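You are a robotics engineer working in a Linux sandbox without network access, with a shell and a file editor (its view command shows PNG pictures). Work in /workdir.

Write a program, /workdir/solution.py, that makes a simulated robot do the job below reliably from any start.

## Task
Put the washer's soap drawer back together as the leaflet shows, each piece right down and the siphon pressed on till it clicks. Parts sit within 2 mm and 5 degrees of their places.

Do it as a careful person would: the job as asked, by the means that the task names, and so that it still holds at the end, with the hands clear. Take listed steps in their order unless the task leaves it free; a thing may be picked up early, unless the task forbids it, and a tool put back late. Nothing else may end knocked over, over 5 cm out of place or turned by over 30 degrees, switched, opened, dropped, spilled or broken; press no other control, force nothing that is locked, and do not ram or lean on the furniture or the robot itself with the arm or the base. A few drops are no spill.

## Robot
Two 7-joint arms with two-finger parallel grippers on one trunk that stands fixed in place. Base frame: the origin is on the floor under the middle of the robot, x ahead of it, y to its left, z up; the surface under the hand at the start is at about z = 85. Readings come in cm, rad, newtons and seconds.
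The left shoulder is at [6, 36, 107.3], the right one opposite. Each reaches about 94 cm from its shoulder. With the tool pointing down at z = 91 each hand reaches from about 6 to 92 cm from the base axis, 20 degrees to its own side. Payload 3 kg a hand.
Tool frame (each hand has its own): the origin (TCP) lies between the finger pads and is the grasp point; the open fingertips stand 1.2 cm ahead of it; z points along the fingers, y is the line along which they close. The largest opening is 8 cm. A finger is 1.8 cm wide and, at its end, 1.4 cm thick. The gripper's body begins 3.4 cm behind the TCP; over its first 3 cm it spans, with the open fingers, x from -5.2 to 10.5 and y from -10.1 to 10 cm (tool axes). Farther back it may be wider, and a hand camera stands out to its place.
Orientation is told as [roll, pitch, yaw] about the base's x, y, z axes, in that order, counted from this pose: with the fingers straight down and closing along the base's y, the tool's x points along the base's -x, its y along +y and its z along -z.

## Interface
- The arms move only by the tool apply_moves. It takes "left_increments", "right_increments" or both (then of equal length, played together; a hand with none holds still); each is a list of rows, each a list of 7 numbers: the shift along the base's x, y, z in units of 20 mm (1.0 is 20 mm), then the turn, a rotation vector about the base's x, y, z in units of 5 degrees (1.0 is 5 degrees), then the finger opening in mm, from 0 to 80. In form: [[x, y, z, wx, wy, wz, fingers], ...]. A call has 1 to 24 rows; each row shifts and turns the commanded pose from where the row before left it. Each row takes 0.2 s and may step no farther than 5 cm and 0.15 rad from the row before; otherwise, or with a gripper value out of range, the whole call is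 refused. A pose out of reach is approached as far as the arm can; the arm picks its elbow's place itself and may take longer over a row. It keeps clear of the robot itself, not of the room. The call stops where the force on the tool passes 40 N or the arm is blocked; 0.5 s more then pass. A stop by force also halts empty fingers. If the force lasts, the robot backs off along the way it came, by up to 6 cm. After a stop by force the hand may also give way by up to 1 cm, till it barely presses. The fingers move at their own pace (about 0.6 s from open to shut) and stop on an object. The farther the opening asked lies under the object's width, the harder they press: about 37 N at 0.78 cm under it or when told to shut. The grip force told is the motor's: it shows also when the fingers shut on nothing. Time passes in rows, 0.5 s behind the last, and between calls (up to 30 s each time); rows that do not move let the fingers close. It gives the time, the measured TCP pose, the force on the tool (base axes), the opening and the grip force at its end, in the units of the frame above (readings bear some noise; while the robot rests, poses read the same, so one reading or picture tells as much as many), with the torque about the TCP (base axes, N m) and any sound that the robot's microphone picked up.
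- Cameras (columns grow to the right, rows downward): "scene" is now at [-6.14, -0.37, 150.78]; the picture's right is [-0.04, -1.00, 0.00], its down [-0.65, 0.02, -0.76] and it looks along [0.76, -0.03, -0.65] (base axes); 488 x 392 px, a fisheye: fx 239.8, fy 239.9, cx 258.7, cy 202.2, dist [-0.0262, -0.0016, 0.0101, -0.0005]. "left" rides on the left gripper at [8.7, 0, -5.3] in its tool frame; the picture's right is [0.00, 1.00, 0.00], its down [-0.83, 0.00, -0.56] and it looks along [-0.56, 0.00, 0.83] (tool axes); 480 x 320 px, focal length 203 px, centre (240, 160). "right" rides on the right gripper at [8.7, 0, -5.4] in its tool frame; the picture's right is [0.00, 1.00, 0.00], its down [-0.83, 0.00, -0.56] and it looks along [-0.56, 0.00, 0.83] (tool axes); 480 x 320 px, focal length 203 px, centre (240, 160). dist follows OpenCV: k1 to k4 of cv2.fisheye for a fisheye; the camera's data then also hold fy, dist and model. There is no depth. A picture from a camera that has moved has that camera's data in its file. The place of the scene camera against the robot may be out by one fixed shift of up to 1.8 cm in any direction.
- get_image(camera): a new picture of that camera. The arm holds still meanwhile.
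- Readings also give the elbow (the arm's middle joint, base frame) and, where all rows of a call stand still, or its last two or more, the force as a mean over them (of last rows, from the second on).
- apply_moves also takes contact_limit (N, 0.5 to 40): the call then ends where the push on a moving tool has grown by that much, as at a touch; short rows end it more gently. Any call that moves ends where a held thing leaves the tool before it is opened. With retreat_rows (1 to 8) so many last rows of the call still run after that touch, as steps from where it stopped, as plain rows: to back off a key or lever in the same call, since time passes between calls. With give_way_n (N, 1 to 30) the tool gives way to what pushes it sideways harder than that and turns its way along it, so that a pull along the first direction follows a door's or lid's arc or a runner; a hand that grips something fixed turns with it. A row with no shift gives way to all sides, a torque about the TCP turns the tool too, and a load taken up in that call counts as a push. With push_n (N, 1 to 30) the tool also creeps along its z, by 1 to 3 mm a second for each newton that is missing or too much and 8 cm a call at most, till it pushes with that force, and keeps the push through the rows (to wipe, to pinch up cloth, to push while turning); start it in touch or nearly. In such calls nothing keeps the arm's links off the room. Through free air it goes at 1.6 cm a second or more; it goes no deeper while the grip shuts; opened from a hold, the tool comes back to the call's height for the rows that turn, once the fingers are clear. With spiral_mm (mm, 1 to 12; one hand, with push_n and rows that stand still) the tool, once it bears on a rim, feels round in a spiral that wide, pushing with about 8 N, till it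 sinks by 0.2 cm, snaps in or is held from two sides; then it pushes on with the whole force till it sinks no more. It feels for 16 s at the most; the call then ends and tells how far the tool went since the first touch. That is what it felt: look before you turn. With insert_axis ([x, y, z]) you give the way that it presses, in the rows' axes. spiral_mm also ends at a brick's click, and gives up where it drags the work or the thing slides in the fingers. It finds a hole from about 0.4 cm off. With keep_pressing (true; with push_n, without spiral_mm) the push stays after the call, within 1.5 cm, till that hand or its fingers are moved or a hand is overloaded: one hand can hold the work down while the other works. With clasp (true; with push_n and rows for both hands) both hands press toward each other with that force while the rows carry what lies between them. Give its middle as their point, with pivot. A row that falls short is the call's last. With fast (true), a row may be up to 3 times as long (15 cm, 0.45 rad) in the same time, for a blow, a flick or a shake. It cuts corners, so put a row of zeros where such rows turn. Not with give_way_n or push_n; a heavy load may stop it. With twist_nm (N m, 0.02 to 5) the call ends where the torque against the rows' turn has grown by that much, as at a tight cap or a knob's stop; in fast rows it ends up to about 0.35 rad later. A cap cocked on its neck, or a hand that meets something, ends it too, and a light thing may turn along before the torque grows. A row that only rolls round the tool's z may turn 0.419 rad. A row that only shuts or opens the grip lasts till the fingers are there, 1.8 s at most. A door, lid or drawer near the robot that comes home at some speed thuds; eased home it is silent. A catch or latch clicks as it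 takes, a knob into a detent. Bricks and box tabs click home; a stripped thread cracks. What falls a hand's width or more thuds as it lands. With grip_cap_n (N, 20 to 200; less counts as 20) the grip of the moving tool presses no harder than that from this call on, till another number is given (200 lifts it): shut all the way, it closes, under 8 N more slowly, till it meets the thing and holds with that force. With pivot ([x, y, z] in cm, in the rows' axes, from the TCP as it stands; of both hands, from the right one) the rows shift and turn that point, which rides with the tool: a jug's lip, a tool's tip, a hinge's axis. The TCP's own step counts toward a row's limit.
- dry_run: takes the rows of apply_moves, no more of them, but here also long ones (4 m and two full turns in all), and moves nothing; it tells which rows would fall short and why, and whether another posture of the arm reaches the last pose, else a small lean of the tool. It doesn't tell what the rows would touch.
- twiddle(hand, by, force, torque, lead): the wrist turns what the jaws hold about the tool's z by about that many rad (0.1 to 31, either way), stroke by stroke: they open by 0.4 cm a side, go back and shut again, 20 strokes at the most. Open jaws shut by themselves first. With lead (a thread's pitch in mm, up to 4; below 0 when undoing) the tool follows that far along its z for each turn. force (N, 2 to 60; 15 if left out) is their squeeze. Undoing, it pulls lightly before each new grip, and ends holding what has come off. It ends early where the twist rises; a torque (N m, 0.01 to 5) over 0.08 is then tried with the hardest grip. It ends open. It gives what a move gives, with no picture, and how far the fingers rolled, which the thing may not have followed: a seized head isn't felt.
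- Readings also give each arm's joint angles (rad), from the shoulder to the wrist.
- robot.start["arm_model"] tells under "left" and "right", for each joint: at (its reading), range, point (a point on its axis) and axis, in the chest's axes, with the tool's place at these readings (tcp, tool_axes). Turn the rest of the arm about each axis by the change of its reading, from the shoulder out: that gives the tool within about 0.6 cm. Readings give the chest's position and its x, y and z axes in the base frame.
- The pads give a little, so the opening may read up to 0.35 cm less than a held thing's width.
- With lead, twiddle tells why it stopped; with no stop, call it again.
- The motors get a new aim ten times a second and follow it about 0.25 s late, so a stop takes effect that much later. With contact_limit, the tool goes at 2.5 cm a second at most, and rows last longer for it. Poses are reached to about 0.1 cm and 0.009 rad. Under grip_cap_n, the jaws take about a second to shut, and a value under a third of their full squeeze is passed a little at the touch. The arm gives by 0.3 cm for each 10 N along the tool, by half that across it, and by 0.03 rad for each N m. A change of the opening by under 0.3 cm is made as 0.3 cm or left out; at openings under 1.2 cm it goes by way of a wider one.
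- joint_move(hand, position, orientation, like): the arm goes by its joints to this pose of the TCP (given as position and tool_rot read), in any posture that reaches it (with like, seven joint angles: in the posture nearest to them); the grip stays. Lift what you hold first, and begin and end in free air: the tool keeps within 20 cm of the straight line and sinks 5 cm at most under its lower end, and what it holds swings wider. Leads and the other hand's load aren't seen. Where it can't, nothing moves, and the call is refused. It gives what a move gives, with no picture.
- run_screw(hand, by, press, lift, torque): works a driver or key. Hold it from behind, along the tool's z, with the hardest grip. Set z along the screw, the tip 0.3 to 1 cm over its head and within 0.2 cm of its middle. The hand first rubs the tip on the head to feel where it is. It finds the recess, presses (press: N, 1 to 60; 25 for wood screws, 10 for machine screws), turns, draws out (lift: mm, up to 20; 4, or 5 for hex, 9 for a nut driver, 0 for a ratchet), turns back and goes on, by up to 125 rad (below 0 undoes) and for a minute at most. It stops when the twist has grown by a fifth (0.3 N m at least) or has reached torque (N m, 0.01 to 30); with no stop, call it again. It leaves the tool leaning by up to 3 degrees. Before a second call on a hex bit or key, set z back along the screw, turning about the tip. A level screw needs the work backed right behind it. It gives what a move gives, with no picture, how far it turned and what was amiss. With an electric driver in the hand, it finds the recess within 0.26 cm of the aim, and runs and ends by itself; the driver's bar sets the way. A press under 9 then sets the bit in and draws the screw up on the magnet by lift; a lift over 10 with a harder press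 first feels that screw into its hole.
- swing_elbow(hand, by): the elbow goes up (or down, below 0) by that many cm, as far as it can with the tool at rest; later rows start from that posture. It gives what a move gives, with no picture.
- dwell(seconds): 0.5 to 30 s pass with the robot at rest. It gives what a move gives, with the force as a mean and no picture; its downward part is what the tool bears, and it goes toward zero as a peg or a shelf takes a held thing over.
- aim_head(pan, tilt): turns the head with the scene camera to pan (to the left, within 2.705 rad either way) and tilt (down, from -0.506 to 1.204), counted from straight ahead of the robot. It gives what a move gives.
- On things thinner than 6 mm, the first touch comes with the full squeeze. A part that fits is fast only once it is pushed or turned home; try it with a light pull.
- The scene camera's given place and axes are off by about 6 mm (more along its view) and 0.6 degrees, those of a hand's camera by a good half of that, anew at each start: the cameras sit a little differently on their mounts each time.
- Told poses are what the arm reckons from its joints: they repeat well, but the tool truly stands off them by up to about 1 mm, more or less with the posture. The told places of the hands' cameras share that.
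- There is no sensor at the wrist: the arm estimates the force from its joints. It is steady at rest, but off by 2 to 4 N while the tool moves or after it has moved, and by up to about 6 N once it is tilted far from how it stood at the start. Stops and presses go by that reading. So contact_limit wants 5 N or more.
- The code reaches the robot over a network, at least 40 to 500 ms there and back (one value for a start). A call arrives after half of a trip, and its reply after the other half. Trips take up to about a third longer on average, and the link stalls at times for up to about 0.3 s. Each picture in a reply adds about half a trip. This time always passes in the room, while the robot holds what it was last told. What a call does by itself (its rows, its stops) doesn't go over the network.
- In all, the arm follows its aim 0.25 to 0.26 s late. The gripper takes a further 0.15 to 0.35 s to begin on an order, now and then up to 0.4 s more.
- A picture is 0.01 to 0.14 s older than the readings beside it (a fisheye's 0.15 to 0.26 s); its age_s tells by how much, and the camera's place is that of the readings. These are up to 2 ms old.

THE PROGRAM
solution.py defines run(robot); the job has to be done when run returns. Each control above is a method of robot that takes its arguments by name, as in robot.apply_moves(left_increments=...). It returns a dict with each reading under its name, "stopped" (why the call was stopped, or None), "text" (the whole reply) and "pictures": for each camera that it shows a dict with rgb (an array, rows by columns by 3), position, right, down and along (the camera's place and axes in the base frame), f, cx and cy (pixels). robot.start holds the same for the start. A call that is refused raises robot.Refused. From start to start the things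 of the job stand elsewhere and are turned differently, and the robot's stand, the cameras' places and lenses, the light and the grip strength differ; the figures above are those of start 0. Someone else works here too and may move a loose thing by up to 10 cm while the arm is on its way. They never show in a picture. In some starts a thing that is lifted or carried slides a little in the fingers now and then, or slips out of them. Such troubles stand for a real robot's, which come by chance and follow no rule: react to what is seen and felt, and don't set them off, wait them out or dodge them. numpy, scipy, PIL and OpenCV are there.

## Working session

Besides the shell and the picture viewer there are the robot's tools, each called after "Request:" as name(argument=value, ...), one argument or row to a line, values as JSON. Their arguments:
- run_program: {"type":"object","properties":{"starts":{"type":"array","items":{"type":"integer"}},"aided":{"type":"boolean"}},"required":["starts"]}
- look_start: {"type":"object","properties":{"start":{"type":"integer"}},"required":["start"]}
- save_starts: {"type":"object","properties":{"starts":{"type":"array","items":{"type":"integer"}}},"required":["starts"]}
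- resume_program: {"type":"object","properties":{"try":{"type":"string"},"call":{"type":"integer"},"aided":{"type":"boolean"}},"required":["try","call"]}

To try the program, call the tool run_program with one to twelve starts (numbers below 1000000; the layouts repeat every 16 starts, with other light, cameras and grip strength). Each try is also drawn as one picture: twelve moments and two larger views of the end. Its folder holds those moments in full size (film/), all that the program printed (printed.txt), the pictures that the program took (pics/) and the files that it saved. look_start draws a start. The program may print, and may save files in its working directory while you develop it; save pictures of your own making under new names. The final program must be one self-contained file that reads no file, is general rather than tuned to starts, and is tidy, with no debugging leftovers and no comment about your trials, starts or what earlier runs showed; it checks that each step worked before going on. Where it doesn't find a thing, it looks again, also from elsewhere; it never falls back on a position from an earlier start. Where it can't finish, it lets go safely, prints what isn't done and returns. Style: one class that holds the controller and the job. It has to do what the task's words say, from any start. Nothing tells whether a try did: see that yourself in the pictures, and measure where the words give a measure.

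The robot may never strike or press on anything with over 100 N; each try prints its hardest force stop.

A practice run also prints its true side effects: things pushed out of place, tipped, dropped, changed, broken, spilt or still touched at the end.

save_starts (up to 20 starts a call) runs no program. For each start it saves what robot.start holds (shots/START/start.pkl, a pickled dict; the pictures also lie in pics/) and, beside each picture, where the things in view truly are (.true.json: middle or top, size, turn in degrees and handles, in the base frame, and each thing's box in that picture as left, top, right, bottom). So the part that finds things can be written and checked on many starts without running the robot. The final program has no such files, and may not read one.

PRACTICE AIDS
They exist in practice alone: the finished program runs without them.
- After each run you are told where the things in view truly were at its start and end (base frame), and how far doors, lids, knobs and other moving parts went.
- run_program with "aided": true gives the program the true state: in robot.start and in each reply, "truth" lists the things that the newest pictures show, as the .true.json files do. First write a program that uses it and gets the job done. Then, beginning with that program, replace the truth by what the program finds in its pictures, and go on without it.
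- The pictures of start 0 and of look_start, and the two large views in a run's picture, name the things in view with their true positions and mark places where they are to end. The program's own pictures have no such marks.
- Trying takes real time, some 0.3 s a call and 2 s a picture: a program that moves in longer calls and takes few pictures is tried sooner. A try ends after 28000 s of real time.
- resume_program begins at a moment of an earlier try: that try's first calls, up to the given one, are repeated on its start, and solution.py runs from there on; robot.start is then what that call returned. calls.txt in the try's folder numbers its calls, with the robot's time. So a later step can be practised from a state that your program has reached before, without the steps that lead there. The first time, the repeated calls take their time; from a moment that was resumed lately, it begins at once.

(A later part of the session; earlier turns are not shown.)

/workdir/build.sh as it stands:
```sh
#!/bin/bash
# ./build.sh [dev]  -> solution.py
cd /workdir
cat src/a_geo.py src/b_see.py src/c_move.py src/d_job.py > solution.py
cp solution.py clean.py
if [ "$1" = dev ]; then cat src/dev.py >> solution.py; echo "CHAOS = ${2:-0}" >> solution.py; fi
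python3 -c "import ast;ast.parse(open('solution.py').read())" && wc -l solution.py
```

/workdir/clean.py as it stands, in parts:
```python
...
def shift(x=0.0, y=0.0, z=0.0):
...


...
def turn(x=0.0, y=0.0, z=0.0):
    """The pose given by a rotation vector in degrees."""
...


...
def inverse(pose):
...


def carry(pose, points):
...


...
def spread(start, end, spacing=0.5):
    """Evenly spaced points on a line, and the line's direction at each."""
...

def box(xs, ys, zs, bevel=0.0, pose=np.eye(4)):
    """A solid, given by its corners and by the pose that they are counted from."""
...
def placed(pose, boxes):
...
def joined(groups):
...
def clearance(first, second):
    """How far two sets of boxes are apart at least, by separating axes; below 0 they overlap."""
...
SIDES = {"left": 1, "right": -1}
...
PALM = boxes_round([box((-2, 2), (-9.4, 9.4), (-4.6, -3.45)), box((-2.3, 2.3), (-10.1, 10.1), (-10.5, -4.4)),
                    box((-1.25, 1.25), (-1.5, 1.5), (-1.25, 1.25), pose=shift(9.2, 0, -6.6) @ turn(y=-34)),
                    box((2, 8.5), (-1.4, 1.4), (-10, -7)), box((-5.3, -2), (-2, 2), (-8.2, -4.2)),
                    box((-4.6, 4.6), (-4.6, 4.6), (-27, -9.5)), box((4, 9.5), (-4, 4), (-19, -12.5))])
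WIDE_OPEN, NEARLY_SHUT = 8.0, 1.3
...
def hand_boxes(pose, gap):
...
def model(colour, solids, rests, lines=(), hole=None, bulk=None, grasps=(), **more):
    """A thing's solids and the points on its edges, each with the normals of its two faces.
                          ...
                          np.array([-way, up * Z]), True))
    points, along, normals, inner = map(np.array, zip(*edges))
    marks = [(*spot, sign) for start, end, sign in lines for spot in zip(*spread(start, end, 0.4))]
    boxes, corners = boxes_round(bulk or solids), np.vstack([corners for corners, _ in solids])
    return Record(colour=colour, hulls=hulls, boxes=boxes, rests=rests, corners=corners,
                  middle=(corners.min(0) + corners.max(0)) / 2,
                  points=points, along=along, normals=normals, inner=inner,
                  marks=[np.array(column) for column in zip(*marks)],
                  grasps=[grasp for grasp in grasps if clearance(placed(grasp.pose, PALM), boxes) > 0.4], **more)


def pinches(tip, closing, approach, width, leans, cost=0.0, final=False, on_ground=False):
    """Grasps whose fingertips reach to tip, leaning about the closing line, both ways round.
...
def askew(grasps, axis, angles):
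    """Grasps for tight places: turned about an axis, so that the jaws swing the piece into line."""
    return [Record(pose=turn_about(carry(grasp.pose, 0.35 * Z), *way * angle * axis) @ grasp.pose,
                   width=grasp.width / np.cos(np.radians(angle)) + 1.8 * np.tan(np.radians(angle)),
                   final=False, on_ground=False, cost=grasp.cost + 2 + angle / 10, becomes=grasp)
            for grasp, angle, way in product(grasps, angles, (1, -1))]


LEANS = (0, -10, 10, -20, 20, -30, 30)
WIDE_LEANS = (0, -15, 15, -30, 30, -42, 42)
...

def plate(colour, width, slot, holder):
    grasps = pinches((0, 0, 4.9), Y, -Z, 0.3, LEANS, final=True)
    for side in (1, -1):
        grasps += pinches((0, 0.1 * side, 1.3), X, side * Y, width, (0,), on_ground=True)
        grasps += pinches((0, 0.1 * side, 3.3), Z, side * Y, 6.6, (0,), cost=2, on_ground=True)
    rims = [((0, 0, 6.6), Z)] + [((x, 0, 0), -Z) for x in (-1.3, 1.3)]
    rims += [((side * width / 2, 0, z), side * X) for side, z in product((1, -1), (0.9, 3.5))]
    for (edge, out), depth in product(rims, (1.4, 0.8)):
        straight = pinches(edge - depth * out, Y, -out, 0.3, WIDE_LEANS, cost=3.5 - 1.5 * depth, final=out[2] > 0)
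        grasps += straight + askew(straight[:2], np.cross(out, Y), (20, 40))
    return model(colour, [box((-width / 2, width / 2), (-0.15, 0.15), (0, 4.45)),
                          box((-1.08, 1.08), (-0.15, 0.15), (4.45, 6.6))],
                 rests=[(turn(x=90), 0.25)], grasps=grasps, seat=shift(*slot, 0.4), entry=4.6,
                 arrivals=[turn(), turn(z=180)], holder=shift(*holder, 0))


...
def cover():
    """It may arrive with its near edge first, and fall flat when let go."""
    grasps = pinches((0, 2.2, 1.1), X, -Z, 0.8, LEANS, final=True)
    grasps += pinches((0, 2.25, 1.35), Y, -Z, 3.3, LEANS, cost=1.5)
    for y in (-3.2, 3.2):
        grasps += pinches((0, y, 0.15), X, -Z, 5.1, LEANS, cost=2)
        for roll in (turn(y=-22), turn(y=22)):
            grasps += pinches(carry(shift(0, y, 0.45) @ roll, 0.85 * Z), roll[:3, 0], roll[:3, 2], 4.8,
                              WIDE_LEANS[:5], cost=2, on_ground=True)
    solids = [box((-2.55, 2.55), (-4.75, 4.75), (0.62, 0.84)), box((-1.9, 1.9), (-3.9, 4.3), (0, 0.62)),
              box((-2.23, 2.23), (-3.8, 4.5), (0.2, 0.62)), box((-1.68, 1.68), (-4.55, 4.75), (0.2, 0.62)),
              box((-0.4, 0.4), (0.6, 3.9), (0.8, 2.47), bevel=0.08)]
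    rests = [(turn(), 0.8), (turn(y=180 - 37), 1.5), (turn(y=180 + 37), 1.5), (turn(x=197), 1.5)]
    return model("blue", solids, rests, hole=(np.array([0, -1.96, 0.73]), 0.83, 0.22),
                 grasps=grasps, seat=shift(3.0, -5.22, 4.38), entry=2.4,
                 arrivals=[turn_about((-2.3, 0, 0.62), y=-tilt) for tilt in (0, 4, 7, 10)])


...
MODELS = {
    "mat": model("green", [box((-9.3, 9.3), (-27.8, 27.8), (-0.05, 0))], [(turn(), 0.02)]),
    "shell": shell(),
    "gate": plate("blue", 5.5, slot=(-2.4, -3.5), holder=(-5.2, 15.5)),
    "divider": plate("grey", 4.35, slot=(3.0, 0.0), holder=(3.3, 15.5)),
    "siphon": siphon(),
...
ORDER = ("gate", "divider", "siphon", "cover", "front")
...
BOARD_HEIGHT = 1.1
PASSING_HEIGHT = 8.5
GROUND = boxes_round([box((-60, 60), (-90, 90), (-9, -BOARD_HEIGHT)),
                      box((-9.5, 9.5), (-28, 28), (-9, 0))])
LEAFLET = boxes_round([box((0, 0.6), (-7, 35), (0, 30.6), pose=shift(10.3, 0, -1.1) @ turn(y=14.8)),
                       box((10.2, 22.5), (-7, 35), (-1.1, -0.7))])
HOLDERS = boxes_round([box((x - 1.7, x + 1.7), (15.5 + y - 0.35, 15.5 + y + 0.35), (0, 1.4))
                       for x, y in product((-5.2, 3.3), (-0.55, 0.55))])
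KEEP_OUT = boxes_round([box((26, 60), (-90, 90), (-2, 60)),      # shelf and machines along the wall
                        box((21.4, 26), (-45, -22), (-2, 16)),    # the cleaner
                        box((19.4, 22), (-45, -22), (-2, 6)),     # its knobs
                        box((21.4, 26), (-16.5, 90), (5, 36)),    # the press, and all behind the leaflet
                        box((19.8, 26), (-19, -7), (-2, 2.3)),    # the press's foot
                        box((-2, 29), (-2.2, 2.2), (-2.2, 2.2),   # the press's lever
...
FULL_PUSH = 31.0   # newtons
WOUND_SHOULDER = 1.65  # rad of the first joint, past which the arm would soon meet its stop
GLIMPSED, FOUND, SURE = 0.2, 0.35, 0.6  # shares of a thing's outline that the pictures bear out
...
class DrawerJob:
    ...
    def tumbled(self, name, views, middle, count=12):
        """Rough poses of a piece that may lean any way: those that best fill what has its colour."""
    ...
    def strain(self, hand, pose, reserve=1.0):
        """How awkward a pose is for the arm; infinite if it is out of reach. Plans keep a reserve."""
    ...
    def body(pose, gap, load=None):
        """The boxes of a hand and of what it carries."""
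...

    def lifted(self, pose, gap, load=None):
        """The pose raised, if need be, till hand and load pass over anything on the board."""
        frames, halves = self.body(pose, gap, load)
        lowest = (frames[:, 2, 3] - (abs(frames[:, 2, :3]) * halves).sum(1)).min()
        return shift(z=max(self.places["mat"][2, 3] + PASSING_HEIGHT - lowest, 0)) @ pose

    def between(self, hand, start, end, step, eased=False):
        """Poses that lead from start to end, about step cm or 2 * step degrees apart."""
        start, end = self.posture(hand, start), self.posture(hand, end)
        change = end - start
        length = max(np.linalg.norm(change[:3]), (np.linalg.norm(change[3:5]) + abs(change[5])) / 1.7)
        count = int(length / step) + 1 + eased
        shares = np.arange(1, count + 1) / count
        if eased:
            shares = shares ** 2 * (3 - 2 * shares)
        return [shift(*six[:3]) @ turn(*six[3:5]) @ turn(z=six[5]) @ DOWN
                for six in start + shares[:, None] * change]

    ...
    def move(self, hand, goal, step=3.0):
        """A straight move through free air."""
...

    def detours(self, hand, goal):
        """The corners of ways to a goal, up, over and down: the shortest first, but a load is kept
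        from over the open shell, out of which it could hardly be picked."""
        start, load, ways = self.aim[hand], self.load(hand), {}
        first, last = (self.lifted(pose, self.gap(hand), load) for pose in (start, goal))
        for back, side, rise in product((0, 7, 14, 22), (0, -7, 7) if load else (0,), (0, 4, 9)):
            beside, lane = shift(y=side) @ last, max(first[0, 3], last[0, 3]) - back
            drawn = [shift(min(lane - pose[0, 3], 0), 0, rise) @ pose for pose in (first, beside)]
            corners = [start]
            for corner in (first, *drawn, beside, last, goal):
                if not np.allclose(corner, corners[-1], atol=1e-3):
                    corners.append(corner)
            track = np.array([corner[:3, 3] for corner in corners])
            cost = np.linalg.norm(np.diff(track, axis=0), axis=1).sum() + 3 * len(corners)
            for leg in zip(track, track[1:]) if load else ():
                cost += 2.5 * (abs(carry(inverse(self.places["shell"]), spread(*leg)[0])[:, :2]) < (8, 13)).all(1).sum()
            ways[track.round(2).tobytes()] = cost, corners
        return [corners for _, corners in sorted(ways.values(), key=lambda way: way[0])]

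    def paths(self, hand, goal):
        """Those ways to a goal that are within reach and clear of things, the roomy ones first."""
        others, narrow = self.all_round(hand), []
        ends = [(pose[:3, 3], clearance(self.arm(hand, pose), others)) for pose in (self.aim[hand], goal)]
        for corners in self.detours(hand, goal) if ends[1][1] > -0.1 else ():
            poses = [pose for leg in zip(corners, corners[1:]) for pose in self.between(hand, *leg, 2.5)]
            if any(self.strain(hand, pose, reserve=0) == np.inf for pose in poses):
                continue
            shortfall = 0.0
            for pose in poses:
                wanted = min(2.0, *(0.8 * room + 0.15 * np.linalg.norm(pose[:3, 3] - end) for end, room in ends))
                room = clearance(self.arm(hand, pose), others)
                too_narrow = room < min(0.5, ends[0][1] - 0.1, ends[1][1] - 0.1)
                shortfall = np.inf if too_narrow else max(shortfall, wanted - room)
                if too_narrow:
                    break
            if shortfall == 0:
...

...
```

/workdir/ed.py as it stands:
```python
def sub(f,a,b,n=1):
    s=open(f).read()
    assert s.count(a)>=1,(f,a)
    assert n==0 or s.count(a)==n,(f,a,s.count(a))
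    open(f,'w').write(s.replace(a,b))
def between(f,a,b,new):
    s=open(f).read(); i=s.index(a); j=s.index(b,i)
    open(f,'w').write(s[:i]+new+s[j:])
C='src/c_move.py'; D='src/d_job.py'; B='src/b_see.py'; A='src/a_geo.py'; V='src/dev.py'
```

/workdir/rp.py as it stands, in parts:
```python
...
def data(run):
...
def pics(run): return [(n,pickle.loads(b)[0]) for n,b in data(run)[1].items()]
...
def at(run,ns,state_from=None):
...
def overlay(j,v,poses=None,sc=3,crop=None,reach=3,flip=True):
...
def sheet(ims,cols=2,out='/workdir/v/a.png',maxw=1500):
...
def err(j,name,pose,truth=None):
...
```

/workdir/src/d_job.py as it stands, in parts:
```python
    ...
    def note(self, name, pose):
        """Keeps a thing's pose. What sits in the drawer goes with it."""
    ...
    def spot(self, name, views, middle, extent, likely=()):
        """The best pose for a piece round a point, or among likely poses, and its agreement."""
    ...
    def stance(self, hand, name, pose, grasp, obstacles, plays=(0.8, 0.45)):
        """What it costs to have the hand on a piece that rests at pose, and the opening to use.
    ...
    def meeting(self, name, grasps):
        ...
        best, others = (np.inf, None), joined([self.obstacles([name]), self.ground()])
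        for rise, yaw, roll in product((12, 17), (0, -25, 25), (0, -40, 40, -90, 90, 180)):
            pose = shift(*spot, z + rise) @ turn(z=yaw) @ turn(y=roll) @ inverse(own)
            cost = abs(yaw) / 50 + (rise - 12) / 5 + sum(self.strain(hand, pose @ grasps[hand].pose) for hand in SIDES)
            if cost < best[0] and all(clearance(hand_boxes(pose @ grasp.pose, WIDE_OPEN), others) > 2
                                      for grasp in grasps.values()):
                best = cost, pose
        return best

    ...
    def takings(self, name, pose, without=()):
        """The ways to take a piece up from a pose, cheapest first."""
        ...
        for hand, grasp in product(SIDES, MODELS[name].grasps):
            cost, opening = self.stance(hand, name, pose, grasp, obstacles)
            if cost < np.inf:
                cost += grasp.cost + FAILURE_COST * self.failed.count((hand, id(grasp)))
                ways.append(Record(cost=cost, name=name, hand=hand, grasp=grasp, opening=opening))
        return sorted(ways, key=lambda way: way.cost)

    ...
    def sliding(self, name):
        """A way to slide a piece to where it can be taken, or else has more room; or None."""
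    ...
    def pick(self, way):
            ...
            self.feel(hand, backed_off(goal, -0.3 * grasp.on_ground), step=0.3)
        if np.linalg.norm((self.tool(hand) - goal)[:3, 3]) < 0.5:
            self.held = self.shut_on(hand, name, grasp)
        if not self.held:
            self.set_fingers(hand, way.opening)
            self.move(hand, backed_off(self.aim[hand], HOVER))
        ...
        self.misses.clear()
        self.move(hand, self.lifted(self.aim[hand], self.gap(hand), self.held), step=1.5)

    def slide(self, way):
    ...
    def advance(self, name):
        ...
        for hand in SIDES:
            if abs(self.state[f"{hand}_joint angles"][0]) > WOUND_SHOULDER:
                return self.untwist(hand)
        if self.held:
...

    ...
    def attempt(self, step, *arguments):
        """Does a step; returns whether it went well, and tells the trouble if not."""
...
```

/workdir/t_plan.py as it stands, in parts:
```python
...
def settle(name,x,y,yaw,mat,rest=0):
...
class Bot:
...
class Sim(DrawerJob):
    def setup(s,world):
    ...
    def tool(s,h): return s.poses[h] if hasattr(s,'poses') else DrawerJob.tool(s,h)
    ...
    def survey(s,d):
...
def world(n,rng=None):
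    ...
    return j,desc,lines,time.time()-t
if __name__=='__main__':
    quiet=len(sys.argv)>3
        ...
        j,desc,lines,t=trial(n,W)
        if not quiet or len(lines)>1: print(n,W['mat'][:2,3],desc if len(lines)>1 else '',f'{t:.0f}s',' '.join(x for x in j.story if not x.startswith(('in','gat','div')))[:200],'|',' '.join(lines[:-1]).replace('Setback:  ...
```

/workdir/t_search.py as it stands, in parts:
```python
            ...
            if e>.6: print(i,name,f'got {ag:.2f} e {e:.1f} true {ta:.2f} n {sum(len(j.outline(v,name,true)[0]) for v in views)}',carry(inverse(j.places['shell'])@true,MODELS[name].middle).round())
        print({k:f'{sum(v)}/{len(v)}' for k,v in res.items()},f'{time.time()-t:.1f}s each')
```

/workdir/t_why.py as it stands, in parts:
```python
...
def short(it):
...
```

```bash
cd /workdir; for s in 10 22 33 36 41 46; do awk -v s=$s '/PICK (gate|divider)/{ if ($0 !~ /w 0.3 .*-1\. *\]$/) {p=7; print "S" s, $0; next} } p>0 && /F\[|Setback/{print; p--} /INSERT|HANDOVER|ASIDE|SEARCH/{p=0}' runs/016_start$s/dev.txt | sed -E 's/stops so far: 1, the hardest at 40 N//; s/ +/ /g; s/stopped in row.*changed.*/TOUCH/' | cut -c1-125 | awk '/^S/{print; n=0; next} {n++; if (n>=2 && n<=3 || /Setback/) print}'; done | head -60
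```

```text
S10 #53 t=76 PICK gate left cost 0.8 open 1.9 w 0.3 [ 60.41 21.41 92.22 0.53 -10.13 -0.36] in piece [-0.06 0. 6.24] [ 0.17 0.
 #63 left [60.41, 21.41, 92.27] F[0.3, 0.0, 0.6] gap 1.9 
S10 #87 t=158 PICK gate left cost 1.2 open 7.1 w 5.5 [ 54.11 15.41 86.92 0.25 -11.98 -122.02] in piece [0. 1.1 1.3] [ 0. -1. 
 #95 left [54.0, 15.25, 87.07] F[-1.3, 0.4, 1.8] gap 7.06 TOUCH
S10 #128 t=229 PICK gate right cost 0.8 open 7.1 w 5.5 [49.07 1.06 86.19 -1.14 0.2 78.51] in piece [0. 1.1 1.3] [ 0. -1. 0.]
 #136 right [49.03, 1.09, 86.25] F[0.5, -1.6, 0.7] gap 7.1 TOUCH
S22 #54 t=85 PICK gate left cost 0.0 open 1.9 w 0.3 [65.23 11.57 92.16 0.75 -9.77 -0.13] in piece [-0.06 0. 6.24] [ 0.17 0. -
 #65 left [65.3, 11.59, 92.15] F[-0.2, -0.8, -0.3] gap 1.89 
S22 #98 t=192 PICK divider left cost 1.1 open 1.9 w 0.3 [ 73.67 11.6 92.22 0.25 -20.21 -0.01] in piece [-0.12 0. 6.34] [ 0.34
 #107 left [73.73, 11.61, 92.15] F[0.3, 0.8, 2.9] gap 1.89 
S22 #131 t=252 PICK divider left cost 7.8 open 3.5 w 1.9020015229187874 [73.79 5.49 90.96 2.16 0.46 -0.7 ] in piece [ 0. -0.2
 #139 left [73.75, 5.4, 90.97] F[1.2, -0.4, 0.8] gap 3.51 
Setback: the fingers missed the divider.
S22 #191 t=378 PICK divider left cost 3.3 open 1.9 w 0.3 [ 73.8 6.14 93.08 8.64 -15.55 -0.6 ] in piece [0.09 0. 7.19] [-0.26 
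 #201 left [73.8, 6.12, 93.09] F[0.0, -0.5, -0.8] gap 1.89 
S33 #60 t=90 PICK gate left cost 2.8 open 1.3 w 0.3 [ 75.3 21.52 92.41 0.41 -20.1 -0.1 ] in piece [-0.12 0. 6.34] [ 0.34 0. -
 #70 left [75.35, 21.48, 92.43] F[0.1, -0.5, 0.1] gap 1.3 
S33 #90 t=164 PICK gate left cost 2.8 open 6.4 w 5.5 [ 69.52 13.63 87.01 0.39 -14.85 -103.51] in piece [0. 1.1 1.3] [ 0. -1. 
 #98 left [69.4, 13.55, 87.38] F[-0.2, 0.6, -0.1] gap 6.4 TOUCH
Setback: the fingers missed the gate.
S33 #118 t=215 PICK gate left cost 2.1 open 8.0 w 6.6 [ 69.12 11.7 86.92 0.28 -13.75 -13.77] in piece [ 0. -1.1 3.3] [0. 1. 0
 #126 left [69.16, 11.76, 86.84] F[-1.3, 0.5, 4.0] gap 7.96 
S33 #151 t=276 PICK gate left cost 2.0 open 7.1 w 5.5 [ 61.17 29.99 86.32 0.24 -0.41 -103.7 ] in piece [0. 1.1 1.3] [ 0. -1. 
 #159 left [61.17, 29.98, 86.25] F[-1.3, -0.1, 5.4] gap 7.09 
 #160 left [61.12, 29.98, 86.24] F[0.6, -1.1, 0.3] gap 6.61 | stopped in row 1 (left hand): the force on the tool passed its 
S33 #212 t=382 PICK divider left cost 0.4 open 1.9 w 0.3 [ 83.71 21.53 92.44 -0.14 -30.42 -0.44] in piece [-0.17 0. 6.39] [ 0
 #215 left [47.98, 47.96, 106.08] F[-0.5, -0.6, -2.9] gap 3.98 
 #217 left [83.72, 21.54, 98.9] F[-0.9, -1.7, -2.0] gap 3.98 
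S36 #54 t=91 PICK gate left cost 2.8 open 1.3 w 0.3 [60.23 6.44 92.51 0.63 10.24 -0.02] in piece [0.06 0. 6.24] [-0.17 0. -0.
 #65 left [60.14, 6.33, 92.59] F[-1.8, -2.0, 1.2] gap 1.3 
S36 #88 t=181 PICK gate left cost 0.4 open 1.9 w 0.3 [59.29 5.69 92.46 7.4 10.01 1.01] in piece [-0.06 0. 6.24] [ 0.17 0. -0.
Setback: not where it was: divider.
S36 #106 t=218 PICK gate left cost 0.8 open 1.9 w 0.3 [ 59.29 5.69 92.46 7.4 10.01 -178.99] in piece [-0.06 0. 6.24] [ 0.17 0
 #116 left [59.32, 5.63, 92.48] F[-2.0, -0.6, 1.4] gap 1.88 
S36 #151 t=312 PICK divider left cost 0.2 open 1.9 w 0.3 [ 68.54 6.4 92.57 -0.09 -20.17 0.15] in piece [-0.12 0. 6.34] [ 0.34
 #160 left [68.5, 6.39, 92.5] F[-1.4, -1.8, 0.8] gap 1.88 
S36 #233 t=452 PICK divider left cost 0.1 open 5.9 w 4.35 [ 45.31 -1.78 86.59 2.08 1.11 -89.5 ] in piece [0. 1.1 1.3] [ 0. -1
 #241 left [45.33, -1.76, 86.36] F[-2.1, -2.3, 0.6] gap 6.01 
S36 #277 t=535 PICK divider left cost 0.7 open 5.9 w 4.35 [ 47.91 1.04 86.58 1.16 1.09 -71.16] in piece [0. 1.1 1.3] [ 0. -1.
 #285 left [47.99, 1.07, 86.29] F[-1.5, -1.2, 0.2] gap 5.98 
S36 #486 t=929 PICK divider right cost 6.8 open 2.6 w 0.9743997534219379 [ 30.68 -28.6 88.58 18.38 24.27 79.16] in piece [-1.
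Setback: not where it was: divider.
S41 #121 t=249 PICK gate left cost 0.0 open 1.9 w 0.3 [ 65.32 16.47 92.62 -0.36 -10. 0.5 ] in piece [0.06 0. 6.24] [-0.17 0. 
 #130 left [65.31, 16.47, 92.56] F[0.0, -0.9, 0.1] gap 1.9 
S41 #278 t=574 PICK divider left cost 3.0 open 1.9 w 0.3 [ 65.41 28.26 92.64 -23.55 -15.91 5.19] in piece [-0.09 0. 7.19] [ 0
Setback: not where it was: divider.
S41 #383 t=777 PICK divider left cost 0.0 open 1.9 w 0.3 [ 73.83 16.44 92.52 0.4 -10.3 0.47] in piece [0.06 0. 6.24] [-0.17 0
 #394 left [73.73, 16.44, 92.54] F[0.4, 1.1, -0.9] gap 1.88 
S41 #418 t=839 PICK divider left cost 9.7 open 2.8 w 1.9020015229187874 [ 73.79 17.51 88.94 -31.5 1.33 0.96] in piece [ 0. -0
 #427 left [73.71, 17.42, 89.0] F[-2.0, 2.6, -1.4] gap 2.79 
S46 #54 t=94 PICK gate left cost 0.0 open 1.9 w 0.3 [65.35 11.47 92.4 0.25 -9.87 -0.39] in piece [-0.06 0. 6.24] [ 0.17 0. -0
 #65 left [65.33, 11.46, 92.37] F[0.7, -2.4, 0.2] gap 1.89 
S46 #88 t=186 PICK gate right cost 2.1 open 8.0 w 6.6 [ 59.53 -10.88 87.15 -1.33 -15.86 -4.19] in piece [ 0. -1.1 3.3] [0. 1.
 #96 right [59.55, -10.86, 87.02] F[-0.5, -2.1, 4.2] gap 8.01 
S46 #121 t=254 PICK gate left cost 1.6 open 7.1 w 5.5 [ 50.71 -24. 86.41 -1.19 -0.12 -93.78] in piece [0. 1.1 1.3] [ 0. -1. 0
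 #131 left [50.79, -24.01, 86.29] F[1.8, -0.5, 3.0] gap 7.08 
 #132 left [50.8, -24.06, 86.33] F[2.5, -1.5, -0.9] gap 6.51 | stopped in row 1 (left hand): the force on the tool passed its
S46 #182 t=370 PICK divider left cost 0.2 open 1.9 w 0.3 [ 73.8 11.45 92.47 -0.52 -19.85 -0.39] in piece [-0.12 0. 6.34] [ 0.
 #185 right [47.97, -46.11, 106.19] F[0.5, -1.6, -1.7] gap 8.01 
 #186 left [48.01, 37.91, 106.15] F[1.3, -1.2, -1.5] gap 3.99 
```

```bash
cd /workdir; cat > t5.py <<'EOF'
from rp import *
import time,t_why,sys
ims=[]
for run,name,n0 in (((16,33),'divider',227),((16,43),'cover',246)):
    ps=[n for n,c in pics(run)]; ns=[n for n in ps if n>n0][:4]
    j,views=at(run,ns); j.misses=[]
    area=np.r_[j.last_seen[name][:2],87]
    pose,ag=j.spot(name,views,area,(20,20),j.tumbled(name,views,area)); print(ag,err(j,name,pose))
    j.note(name,pose)
    print(carry(inverse(j.places['mat'])@pose,MODELS[name].middle))
    t=time.time(); ways=j.takings(name,pose); print(len(ways),j.sliding(name),time.time()-t)
    for h in SIDES: print(t_why.short(t_why.why(j,h,name,pose,g) for g in MODELS[name].grasps))
    ims+=[overlay(j,v,{name:pose},sc=3,crop=55) for v in views[:3]]
sheet(ims,cols=3,maxw=1400)
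EOF
python3 t5.py; python3 t_drop.py 11 | cut -c1-150
```

```text
0.7383788327422369 divider [87.4 19.8 87. ] yaw 130.9 tilt 90.8 err [ 0.2  0.1 -0. ] (-51.0,90)
[ 6.7 13.8  0.9]
0 None 0.06871366500854492
{'tilt': (302, 0.0), 'strain': (8, 0.0), 'ground': (20, 0.0)}
{'tilt': (302, 0.0), 'strain': (28, 0.0)}
0.6337289878679881 cover [64.6 -4.9 91.6] yaw -64.7 tilt 94.5 err [ 0.  -0.1 -0.1] (-65.0,93)
[ 4.  -5.8  5.6]
0 None 0.057123422622680664
{'tilt': (95, 0.0)}
{'tilt': (95, 0.0)}
(12, 12) front PICK (array([-0.6, 14.8,  3.7]), 18)
(12, 12) siphon HANDOVER (array([-25.6,   8.8,  -0.2]), 90)
(12, 12) front INSERT (array([-16.5,  19.7,   2.9]), 5)
(12, 2) siphon HANDOVER (array([ 3.5, -6.5,  3.8]), 157)
(14, 10) gate PICK (array([-5.4, 17. ,  3.3]), 7)
(14, 10) front ASIDE (array([-21.7,  22.8,   0. ]), 90)
(14, 10) front INSERT (array([-13.1,  21.4,   0.8]), 92)
(14, 5) siphon HANDOVER (array([-12.4, -18. ,  -0.2]), 90)
(14, 5) front PICK (array([-4.8, 28.3,  1.1]), 90)
(14, 6) siphon HANDOVER (array([-21.3,   6. ,  -0.2]), 90)
(14, 6) siphon INSERT (array([-11.7, -10.3,   0.3]), 80)
(14, 8) cover ASIDE (array([-16.7, -21.1,   0.1]), 0)
(15, 10) front PICK (array([-2.9, 21.4,  3.5]), 0)
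(15, 10) divider INSERT (array([ 2.5, 11.1,  3.2]), 12)
(15, 8) cover PICK (array([ -7.8, -17.1,   1.2]), 0)
(16, 10) gate INSERT (array([-12.4,   8.9,  -0.4]), 96)
(16, 10) gate HANDOVER (array([-16.1,  -1.7,  -1. ]), 90)
(16, 10) front ASIDE (array([-20.1,  24.8,   0. ]), 90)
(16, 10) siphon HANDOVER (array([ -6.2, -42.6,  -0.2]), 90)
(16, 10) siphon HANDOVER (array([-16.5, -11.4,  -0.2]), 93)
(16, 10) front HANDOVER (array([-22.1,   7.1,   0. ]), 90)
(16, 22) divider INSERT (array([ 3.2, 12.3,  2.5]), 43)
(16, 28) gate INSERT (array([-43.5, -33.1, -86. ]), 90)
(16, 33) gate INSERT (array([-11.3,   6.8,  -0.3]), 93)
(16, 33) divider INSERT (array([ 6.7, 14.9,  0.9]), 90)
(16, 36) gate INSERT (array([-6.1, 16.4,  3.3]), 8)
(16, 36) divider HANDOVER (array([-16.9,   9.5,  -1. ]), 90)
(16, 39) divider ASIDE (array([-32. ,  -0.2,   1.1]), 90)
(16, 41) divider INSERT (array([ 3.2, 14.4,  1.1]), 72)
(16, 41) siphon HANDOVER (array([-22.7,   1.9,  -0.2]), 90)
(16, 43) cover INSERT (array([ 4.1, -4.6,  5.6]), 93)
(16, 46) gate INSERT (array([-10.7,  -5.7,  -0.2]), 91)
(16, 46) cover INSERT (array([-7.5, -1.5,  2.6]), 67)
```

View /workdir/v/a.png

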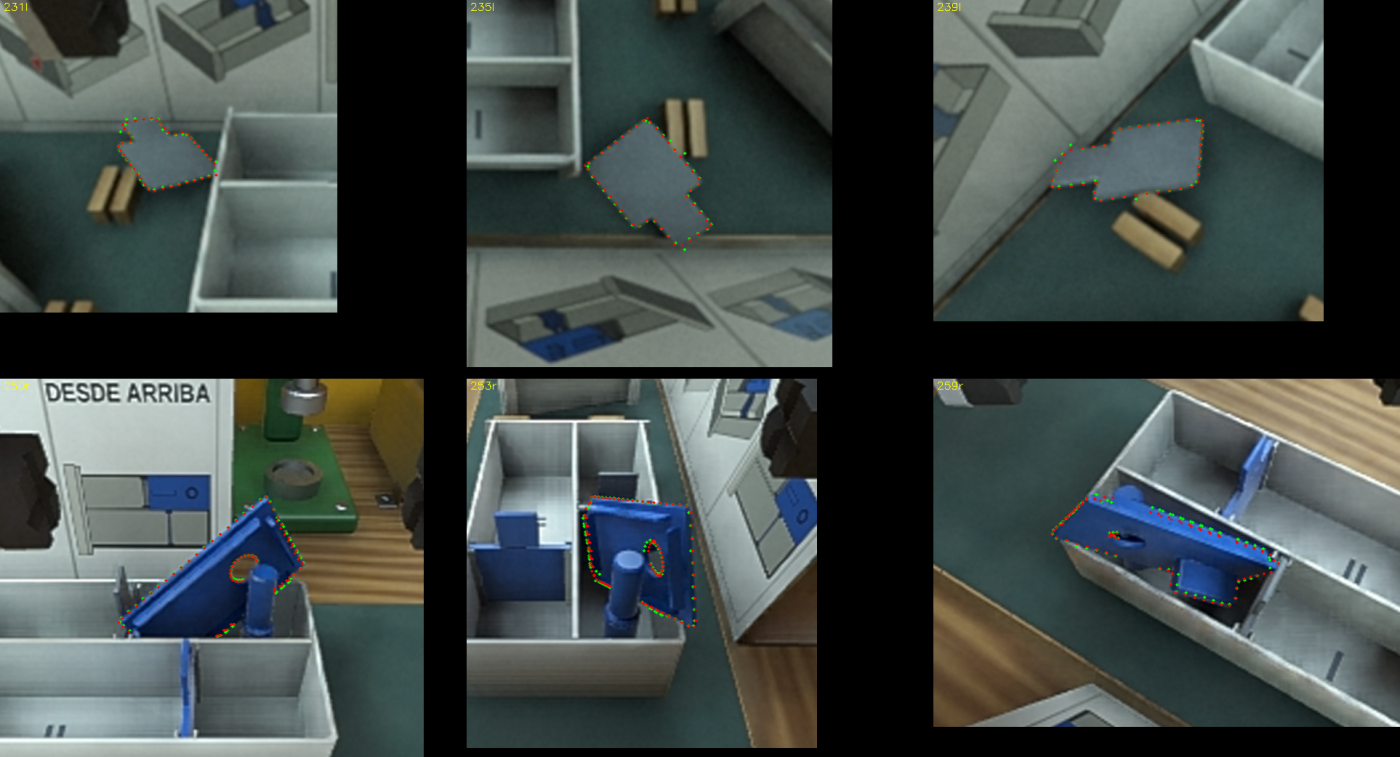

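```bash
cd /workdir; python3 - <<'EOF'
from rp import *
log,_=data((16,10)); last=None
for n,(name,k,o) in enumerate(log):
    for t in o.get('truth') or []:
        if t['name']=='button tray' and t['centre']!=last: last=t['centre']; print(n,name,last,t['yaw'])
        if t['name']=='button tray' and 200<n<350: print('  seen',n,end='')
print()
for n in range(270,342):
    name,k,o=log[n]
    if name=='apply_moves' and 'right_increments' in k and o['right_position'][2]<97: print(n,o['right_position'],o['right_tool_rot'],o['right_force'],o['right_finger_gap'])
EOF
```

```text
0 start [63.0, -47.0, 86.2] -90.0
  seen 201  seen 202  seen 203  seen 204  seen 205  seen 206  seen 207  seen 208  seen 209  seen 210  seen 211  seen 212  seen 213  seen 214  seen 215  seen 216  seen 217  seen 218  seen 219  seen 220  seen 221  seen 222  seen 223  seen 224  seen 225  seen 226  seen 227  seen 228  seen 229  seen 230  seen 231  seen 232  seen 233  seen 234  seen 235  seen 236  seen 237  seen 238  seen 239  seen 240  seen 241  seen 242  seen 243  seen 244  seen 245  seen 246  seen 247  seen 248  seen 249  seen 250  seen 251  seen 252  seen 253  seen 254  seen 255  seen 256  seen 257  seen 258  seen 259  seen 260  seen 261  seen 262  seen 263  seen 264  seen 265  seen 266  seen 267  seen 268  seen 269  seen 270  seen 271  seen 272  seen 273  seen 274  seen 275  seen 276  seen 277  seen 278  seen 279  seen 280  seen 281  seen 282  seen 283  seen 284  seen 287  seen 288  seen 289  seen 290  seen 291  seen 292  seen 293  seen 294  seen 295  seen 296  seen 297  seen 298  seen 299  seen 300  seen 301  seen 302  seen 303  seen 307  seen 308  seen 309  seen 310  seen 317  seen 318  seen 319  seen 320  seen 321  seen 322  seen 323  seen 324  seen 325  seen 326  seen 327  seen 328  seen 329  seen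 330  seen 331  seen 332  seen 333  seen 334  seen 335  seen 336  seen 337338 apply_moves [62.5, -51.5, 86.2] -85.0
  seen 338  seen 339  seen 340  seen 341  seen 342  seen 343  seen 344  seen 345  seen 346  seen 347  seen 348  seen 349
270 [69.69, -15.6, 87.8] [-0.004, 0.262, -2.855] [1.7, -1.3, 0.6] 1.66
271 [69.68, -15.6, 87.8] [-0.004, 0.262, -2.855] [1.7, -1.1, 0.8] 1.66
272 [69.63, -15.67, 96.19] [-0.004, 0.26, -2.855] [1.7, -0.1, 0.3] 1.66
274 [62.67, -15.67, 96.18] [-0.004, 0.262, -2.855] [1.3, -1.5, 0.0] 1.66
275 [62.33, -15.28, 96.15] [-0.025, 0.252, -2.901] [0.8, -1.4, 0.3] 0.0
276 [62.33, -15.3, 96.15] [-0.024, 0.251, -2.902] [1.0, -1.5, 0.3] 7.99
332 [57.13, -37.23, 95.63] [-0.01, 0.007, 2.087] [0.9, -1.9, 0.2] 5.4
333 [57.11, -37.22, 92.93] [-0.01, 0.006, 2.086] [-0.2, -0.6, 0.7] 5.4
335 [57.15, -37.2, 91.94] [-0.01, 0.007, 2.086] [1.6, -0.3, 1.2] 5.4
336 [57.08, -37.22, 87.79] [-0.011, 0.005, 2.086] [0.4, -0.2, 0.6] 5.4
337 [57.12, -37.23, 86.33] [-0.011, 0.005, 2.086] [1.2, -0.4, 1.0] 5.4
338 [57.12, -37.23, 86.33] [-0.01, 0.007, 2.086] [0.6, -0.4, 0.8] 1.3
339 [57.13, -37.26, 86.8] [-0.01, 0.007, 2.086] [0.4, 0.2, 0.2] 1.3
340 [57.12, -37.27, 95.71] [-0.012, 0.007, 2.086] [-0.2, -0.9, 0.5] 1.3
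```

```bash
cd /workdir; grep -h UNTWIST runs/01[56]*/dev.txt | awk '{print $5}' | tr -d '[' | tr '\n' ' '; cat > /tmp/e.py <<'EOF'
from ed import *
sub(A,'final=False, on_ground=False, cost=grasp.cost + 2 + angle / 10, becomes=grasp)','final=False, on_ground=grasp.on_ground, cost=grasp.cost + 2 + angle / 10, becomes=grasp)')
between(A,'def plate(','    return model(colour, [box((-width / 2','''def rim_pinches(rim, normal, width):
    """Grasps by the faces of a flat piece, from points of its rim that come with the way out there."""
    grasps = []
    for (edge, out), depth in product(rim, (1.4, 0.8)):
        straight = pinches(edge - depth * out, normal, -out, width, WIDE_LEANS, 3.5 - 1.5 * depth, final=out[2] > 0)
        grasps += straight + askew(straight[:2], np.cross(out, normal), (20, 40))
    return grasps


def plate(colour, width, slot, holder):
    grasps = pinches((0, 0, 4.9), Y, -Z, 0.3, LEANS, final=True)
    for side in (1, -1):
        grasps += pinches((0, 0.1 * side, 1.3), X, side * Y, width, (0,), on_ground=True)
        for z, closing, across in ((2.2, X, width), (3.3, Z, 6.6)):
            for leans, cost in (((0,), 2), ((-18, 18), 4)):
                straight = pinches((0, 0.1 * side, z), closing, side * Y, across, leans, cost, on_ground=True)
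                grasps += straight + askew(straight, Y, (15, 30))
    rim = [((0, 0, 6.6), Z)] + [((x, 0, 0), -Z) for x in (-1.3, 1.3)]
    rim += [((side * width / 2, 0, z), side * X) for side, z in product((1, -1), (0.9, 3.5))]
    grasps += rim_pinches(rim, Y, 0.3)
''')
sub(A,'''                              WIDE_LEANS[:5], cost=2, on_ground=True)
''','''                              WIDE_LEANS[:5], cost=2, on_ground=True)
    rim = [((2.55 * side, y, 0.45), side * X) for side, y in product((1, -1), (-3.3, 0, 3.3))]
    rim += [((x, 4.75 * side, 0.45), side * Y) for side, x in product((1, -1), (-1.5, 1.5))]
    grasps += rim_pinches(rim, Z, 0.75)
''')
sub(A,'''                  grasps=[grasp for grasp in grasps if clearance(placed(grasp.pose, PALM), boxes) > 0.4], **more)''',
'''                  grasps=[grasp for grasp in grasps if grasp.width < WIDE_OPEN - 0.5
                          and clearance(placed(grasp.pose, PALM), boxes) > 0.4], **more)''')
sub(A,'PASSING_HEIGHT = 8.5\n','PASSING_HEIGHT = 8.5\nCARRYING_HEIGHTS = (2.2, 3.6, 7.1)\n')
sub(A,"WOUND_SHOULDER = 1.65  # rad of the first joint, past which the arm would soon meet its stop",
      "WOUND_SHOULDER = 1.65, 2.5  # rad of the first joint, past which an empty and a laden arm are unwound")
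between(C,'    def lifted(self','    def between(self','''    def height(self, pose, gap, load=None):
        """How high the lowest part of a hand or its load is over the mat."""
        frames, halves = self.body(pose, gap, load)
        return (frames[:, 2, 3] - (abs(frames[:, 2, :3]) * halves).sum(1)).min() - self.places["mat"][2, 3]

    def lifted(self, pose, gap, load=None, height=PASSING_HEIGHT):
        """The pose raised, if need be, to a height: as a rule one that passes over anything on the board."""
        return shift(z=max(height - self.height(pose, gap, load), 0)) @ pose

''')
between(C,'    def detours(self','    def paths(self','''    def detours(self, hand, goal):
        """The corners of ways to a goal, up, over and down: the shortest first, but a load is kept
        low, and from over the open shell, out of which it could hardly be picked."""
        start, gap, load, ways = self.aim[hand], self.gap(hand), self.load(hand), {}
        levels = [(height, 0) for height in CARRYING_HEIGHTS if load] + [(PASSING_HEIGHT, rise) for rise in (0, 4, 9)]
        for back, side, (height, rise) in product((0, 7, 10, 14, 22), (0, -7, 7) if load else (0,), levels):
            first, last = (self.lifted(pose, gap, load, height) for pose in (start, goal))
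            beside, lane = shift(y=side) @ last, max(first[0, 3], last[0, 3]) - back
            drawn = [shift(min(lane - pose[0, 3], 0), 0, rise) @ pose for pose in (first, beside)]
            corners = [start]
            for corner in (first, *drawn, beside, last, goal):
                if not np.allclose(corner, corners[-1], atol=1e-3):
                    corners.append(corner)
            cost = 0.0
            for leg in zip(corners, corners[1:]):
                track = spread(*(corner[:3, 3] for corner in leg), 1.0)[0]
                cost += 3 + len(track)
                if load:
                    cost += 0.12 * len(track) * sum(self.height(corner, gap, load) for corner in leg)
                    cost += 10 * (abs(carry(inverse(self.places["shell"]), track)[:, :2]) < (8, 13)).all(1).sum()
            ways[np.round(corners, 2).tobytes()] = cost, corners
        return [corners for _, corners in sorted(ways.values(), key=lambda way: way[0])]

''')
sub(D,'''        self.move(hand, self.lifted(self.aim[hand], self.gap(hand), self.held), step=1.5)
''','''        self.move(hand, shift(z=2.0) @ self.aim[hand], step=1.0)
''')
sub(D,'''        if np.linalg.norm((self.tool(hand) - goal)[:3, 3]) < 0.5:
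            self.held''','''        if np.linalg.norm((self.tool(hand) - goal)[:3, 3]) < 0.5:
            if grasp.on_ground:  # fingertips that bear on the table would jam
                self.move(hand, shift(z=0.03) @ self.tool(hand))
            self.held''')
sub(D,'''        for rise, yaw, roll in product((12, 17), (0, -25, 25), (0, -40, 40, -90, 90, 180)):
            pose = shift(*spot, z + rise) @ turn(z=yaw) @ turn(y=roll) @ inverse(own)
            cost = abs(yaw) / 50 + (rise - 12) / 5 + sum(self.strain(hand, pose @ grasps[hand].pose) for hand in SIDES)
            if cost < best[0] and all(clearance(hand_boxes(pose @ grasp.pose, WIDE_OPEN), others) > 2
                                      for grasp in grasps.values()):
                best = cost, pose
''','''        for rise, yaw, roll in product((4, 7, 11, 17), (0, -25, 25), (0, -40, 40, -90, 90, 180)):
            pose = shift(*spot, z + rise) @ turn(z=yaw) @ turn(y=roll) @ inverse(own)
            cost = abs(yaw) / 50 + (rise - 4) / 4 + sum(self.strain(hand, pose @ grasps[hand].pose) for hand in SIDES)
            if cost < best[0] and all(clearance(self.body(pose @ grasp.pose, WIDE_OPEN, Record(name=name, grasp=grasp)),
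                                                others) > 2 for grasp in grasps.values()):
                best = cost, pose
''')
sub(D,'''            cost, opening = self.stance(hand, name, pose, grasp, obstacles)
            if cost < np.inf:
                cost += grasp.cost''','''            cost, opening = self.stance(hand, name, pose, grasp, obstacles)
            swung = pose @ grasp.pose @ inverse((grasp.becomes or grasp).pose)
            if cost < np.inf and (not grasp.becomes or clearance(placed(swung, MODELS[name].boxes), obstacles) > -0.2):
                cost += grasp.cost''')
sub(D,'''            if abs(self.state[f"{hand}_joint angles"][0]) > WOUND_SHOULDER:
''','''            if abs(self.state[f"{hand}_joint angles"][0]) > WOUND_SHOULDER[bool(self.load(hand)) and not self.held.mishaps]:
''')
EOF
PYTHONPATH=. python3 /tmp/e.py; ./build.sh dev; python3 t5.py; (python3 t_plan.py 0 8 > /tmp/s0 2>&1 & python3 t_plan.py 8 16 > /tmp/s1 2>&1; wait; cat /tmp/s0 /tmp/s1 | cut -c1-190)
```

```text
 -128.11 -127.31 -123.7 -106.8 -134.7 -128.97   -121.3 -139.69  -132.81 -113.22 -132.53 -130.12 -133.33  -137.51 -101.59 -126.68 -138.03 1779 solution.py
0.7383788327422369 divider [87.4 19.8 87. ] yaw 130.9 tilt 90.8 err [ 0.2  0.1 -0. ] (-51.0,90)
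[ 6.7 13.8  0.9]
0 None 0.07643365859985352
{'tilt': (348, 0.0), 'strain': (54, 0.0), 'ground': (20, 0.0)}
{'tilt': (348, 0.0), 'strain': (74, 0.0)}
0.6337289878679881 cover [64.6 -4.9 91.6] yaw -64.7 tilt 94.5 err [ 0.  -0.1 -0.1] (-65.0,93)
[ 4.  -5.8  5.6]
39 None 0.6128575801849365
{'tilt': (397, 0.0), 'ok': (21, 0.0), 'strain': (67, 0.0), 'leaflet': (15, -0.0), 'above': (2, 0.0), 'siphon': (6, -0.0), 'keep5': (1, -1.0), 'shell': (4, -0.1), 'divider': (10, -0.5), 'gate': (4, -1.2)}
{'tilt': (397, 0.0), 'ok': (35, 0.0), 'leaflet': (14, -0.0), 'keep5': (20, -1.0), 'above': (12, 0.0), 'siphon': (6, -0.0), 'strain': (12, 0.0), 'shell': (4, -0.1), 'divider': (20, -0.5), 'gate': (4, -1.2), 'over keep5': (3, 0.0)}
0 [55.5 -4. ]  13s sip-l(1.8,2.9) HO cov-r(0.8,1.7) fro-l(1.6,0.2) |  OK
1 [80.5  6. ]  7s sip-r(1.8,1.4) HO cov-r(0.8,0.6) ASIDE cov-l(0.8,1.9) fro-l(1.6,0.1) |  OK
2 [70.5  6. ]  8s sip-r(1.8,1.8) HO cov-r(0.8,0.0) fro-l(1.6,0.0) |  OK
3 [70.5 -4. ]  6s sip-r(6.8,1.4) HO cov-r(0.8,0.0) fro-l(1.6,0.0) |  OK
4 [65.5 -9. ]  8s sip-r(1.8,3.4) HO cov-r(0.8,0.0) fro-l(1.6,0.0) |  OK
5 [65.5  6. ]  11s sip-r(1.8,2.5) HO cov-r(0.8,0.0) fro-l(1.6,0.0) |  OK
6 [70.5 -4. ]  16s sip-r(1.4,4.2) ASIDE sip-l(1.8,2.1) HO cov-r(0.8,0.4) fro-l(2.5,5.4) |  OK
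7 [70.5  1. ]  7s sip-r(2.3,7.6) HO cov-r(0.8,1.2) fro-l(1.6,0.0) |  OK
8 [70.5  6. ]  9s sip-r(1.8,4.4) HO cov-r(0.8,0.0) fro-l(1.6,0.0) |  OK
9 [70.5  1. ]  8s sip-r(1.8,1.2) HO cov-r(5.1,2.2) HO fro-l(1.6,0.0) |  OK
10 [65.5  6. ]  11s fro-l(1.6,0.0) ASIDE sip-r(1.8,0.1) HO cov-r(0.8,0.0) fro-l(1.6,0.4) |  OK
11 [60.5  1. ]  8s sip-r(1.8,0.1) HO cov-r(0.8,0.6) fro-l(1.6,0.0) |  OK
12 [65.5 -4. ]  12s HO fro-l(1.6,0.0) ASIDE sip-r(6.8,2.5) HO cov-r(0.8,0.0) fro-l(1.6,0.3) |  OK
13 [65.5 -4. ]  24s SLIDE-sip-r([ 2.5 -4.3],top,8) sip-r(6.8,2.1) HO cov-r(0.8,1.3) fro-l(1.9,3.1) |  OK
14 [70.5 -4. ]  10s sip-r(1.8,2.7) HO cov-r(0.8,0.0) fro-l(1.6,0.1) |  OK
15 [65.5  1. ]  12s fro-l(1.6,0.8) ASIDE sip-l(1.8,2.0) HO cov-r(0.8,0.6) fro-l(1.6,0.3) |  OK
```

```bash
cd /workdir; cat > /tmp/e.py <<'EOF'
from ed import *
sub(A,'(((0,), 2), ((-18, 18), 4)):','(((0,), 2), ((-18, 18), 4), ((-32, 32), 7)):')
EOF
PYTHONPATH=. python3 /tmp/e.py; ./build.sh dev
cat > t_fall.py <<'EOF'
"""planner-only: one piece lies where it might have fallen. python3 t_fall.py a b"""
from t_plan import *
LINES={'gate':[(-5.2,15.5),(-10,12),(-10,-4)],'divider':[(3.3,15.5),(3.3,10)],'siphon':[(3,-22),(-20,0),(-10,-8),(3,-15)],
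       'cover':[(0,-24),(3,-15),(-9,-8)],'front':[(0,24),(0,12),(-12,15)]}
def case(n):
    r=np.random.default_rng(n); name=ORDER[n%5]; W=world(int(r.integers(16))); mat=W['mat']
    done=list(ORDER[:n%5])
    for p in done: W[p]=W['shell']@MODELS[p].seat
    oth=joined([placed(W[o],MODELS[o].boxes) for o in W if o not in('mat',name)]+[placed(mat,q) for q in(LEAFLET,HOLDERS,KEEP_OUT)])
    while True:
        L=np.array(LINES[name],float); k=r.integers(len(L)-1); xy=L[k]+r.random()*(L[k+1]-L[k])+r.normal(0,8 if name=='siphon' else 3.5,2)
        rest=0 if name=='siphon' else r.integers(len(MODELS[name].rests))
        p=settle(name,*(mat[:2,3]+xy),r.uniform(0,360),mat,rest)
        if clearance(placed(p,MODELS[name].boxes),oth)>.03 and -33<xy[0]<19 and not(xy[0]>10 and xy[1]>-7) and (abs(xy-(0,-1.2))>(5.5,10)).any(): break
    W[name]=p
    return name,W,done,xy,rest
def go(n,cls=Sim):
    name,W,done,xy,rest=case(n)
    j=cls(Bot(n%16)); j.setup(W); j.survey(0); j.done=list(done); out=io.StringIO(); t=time.time()
    with contextlib.redirect_stdout(out):
        try:
            for _ in range(16):
                if name not in j.done: j.attempt(j.advance,name)
        except LookupError as e: print(e)
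    return j,name,W,xy,rest,out.getvalue(),time.time()-t
if __name__=='__main__':
    res={}
    for n in range(int(sys.argv[1]),int(sys.argv[2])) if sys.argv[1]!='-' else map(int,sys.argv[2].split(',')):
        j,name,W,xy,rest,txt,t=go(n); ok=name in j.done; res.setdefault(name,[]).append(ok)
        if not ok or len(j.story)>7: print(n,name,W['mat'][0,3],xy,'rest',rest,f'{t:.0f}s','OK' if ok else 'FAIL',' '.join(x.split('(')[0] for x in j.story)[:70],'|',list(dict.fromkeys(txt.replace('Setback: ','').split('\n')))[0][:40],flush=True)
    print({k:f'{sum(v)}/{len(v)}' for k,v in res.items()})
EOF
(timeout 560 python3 t_fall.py 0 75 > /tmp/s0 2>&1 & timeout 560 python3 t_fall.py 75 150 > /tmp/s1 2>&1; wait; cat /tmp/s0 /tmp/s1 | cut -c1-190)
```

```text
1779 solution.py
11 divider 70.5 [ 5.5 19.8] rest 0 7s FAIL  | there is no way to take the divider.
31 divider 70.5 [ 5.4 11.7] rest 0 5s FAIL  | there is no way to take the divider.
71 divider 65.5 [ 0.  12.5] rest 0 8s FAIL  | there is no way to take the divider.
{'gate': '15/15', 'divider': '12/15', 'siphon': '15/15', 'cover': '15/15', 'front': '15/15'}
89 front 65.5 [-12.4  13.9] rest 1 12s FAIL SLIDE-fro-l | there is no way to take the front.
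91 divider 60.5 [ 7.8 16.1] rest 0 8s FAIL  | there is no way to take the divider.
104 front 60.5 [-10.5  14. ] rest 1 18s FAIL SLIDE-fro-l SLIDE-fro-l | there is no way to take the front.
106 divider 70.5 [ 0.3 18.7] rest 0 6s FAIL  | there is no way to take the divider.
126 divider 65.5 [ 5.  11.8] rest 0 8s FAIL  | there is no way to take the divider.
141 divider 70.5 [ 5.3 11.4] rest 0 4s FAIL  | there is no way to take the divider.
{'gate': '15/15', 'divider': '11/15', 'siphon': '15/15', 'cover': '15/15', 'front': '13/15'}
```

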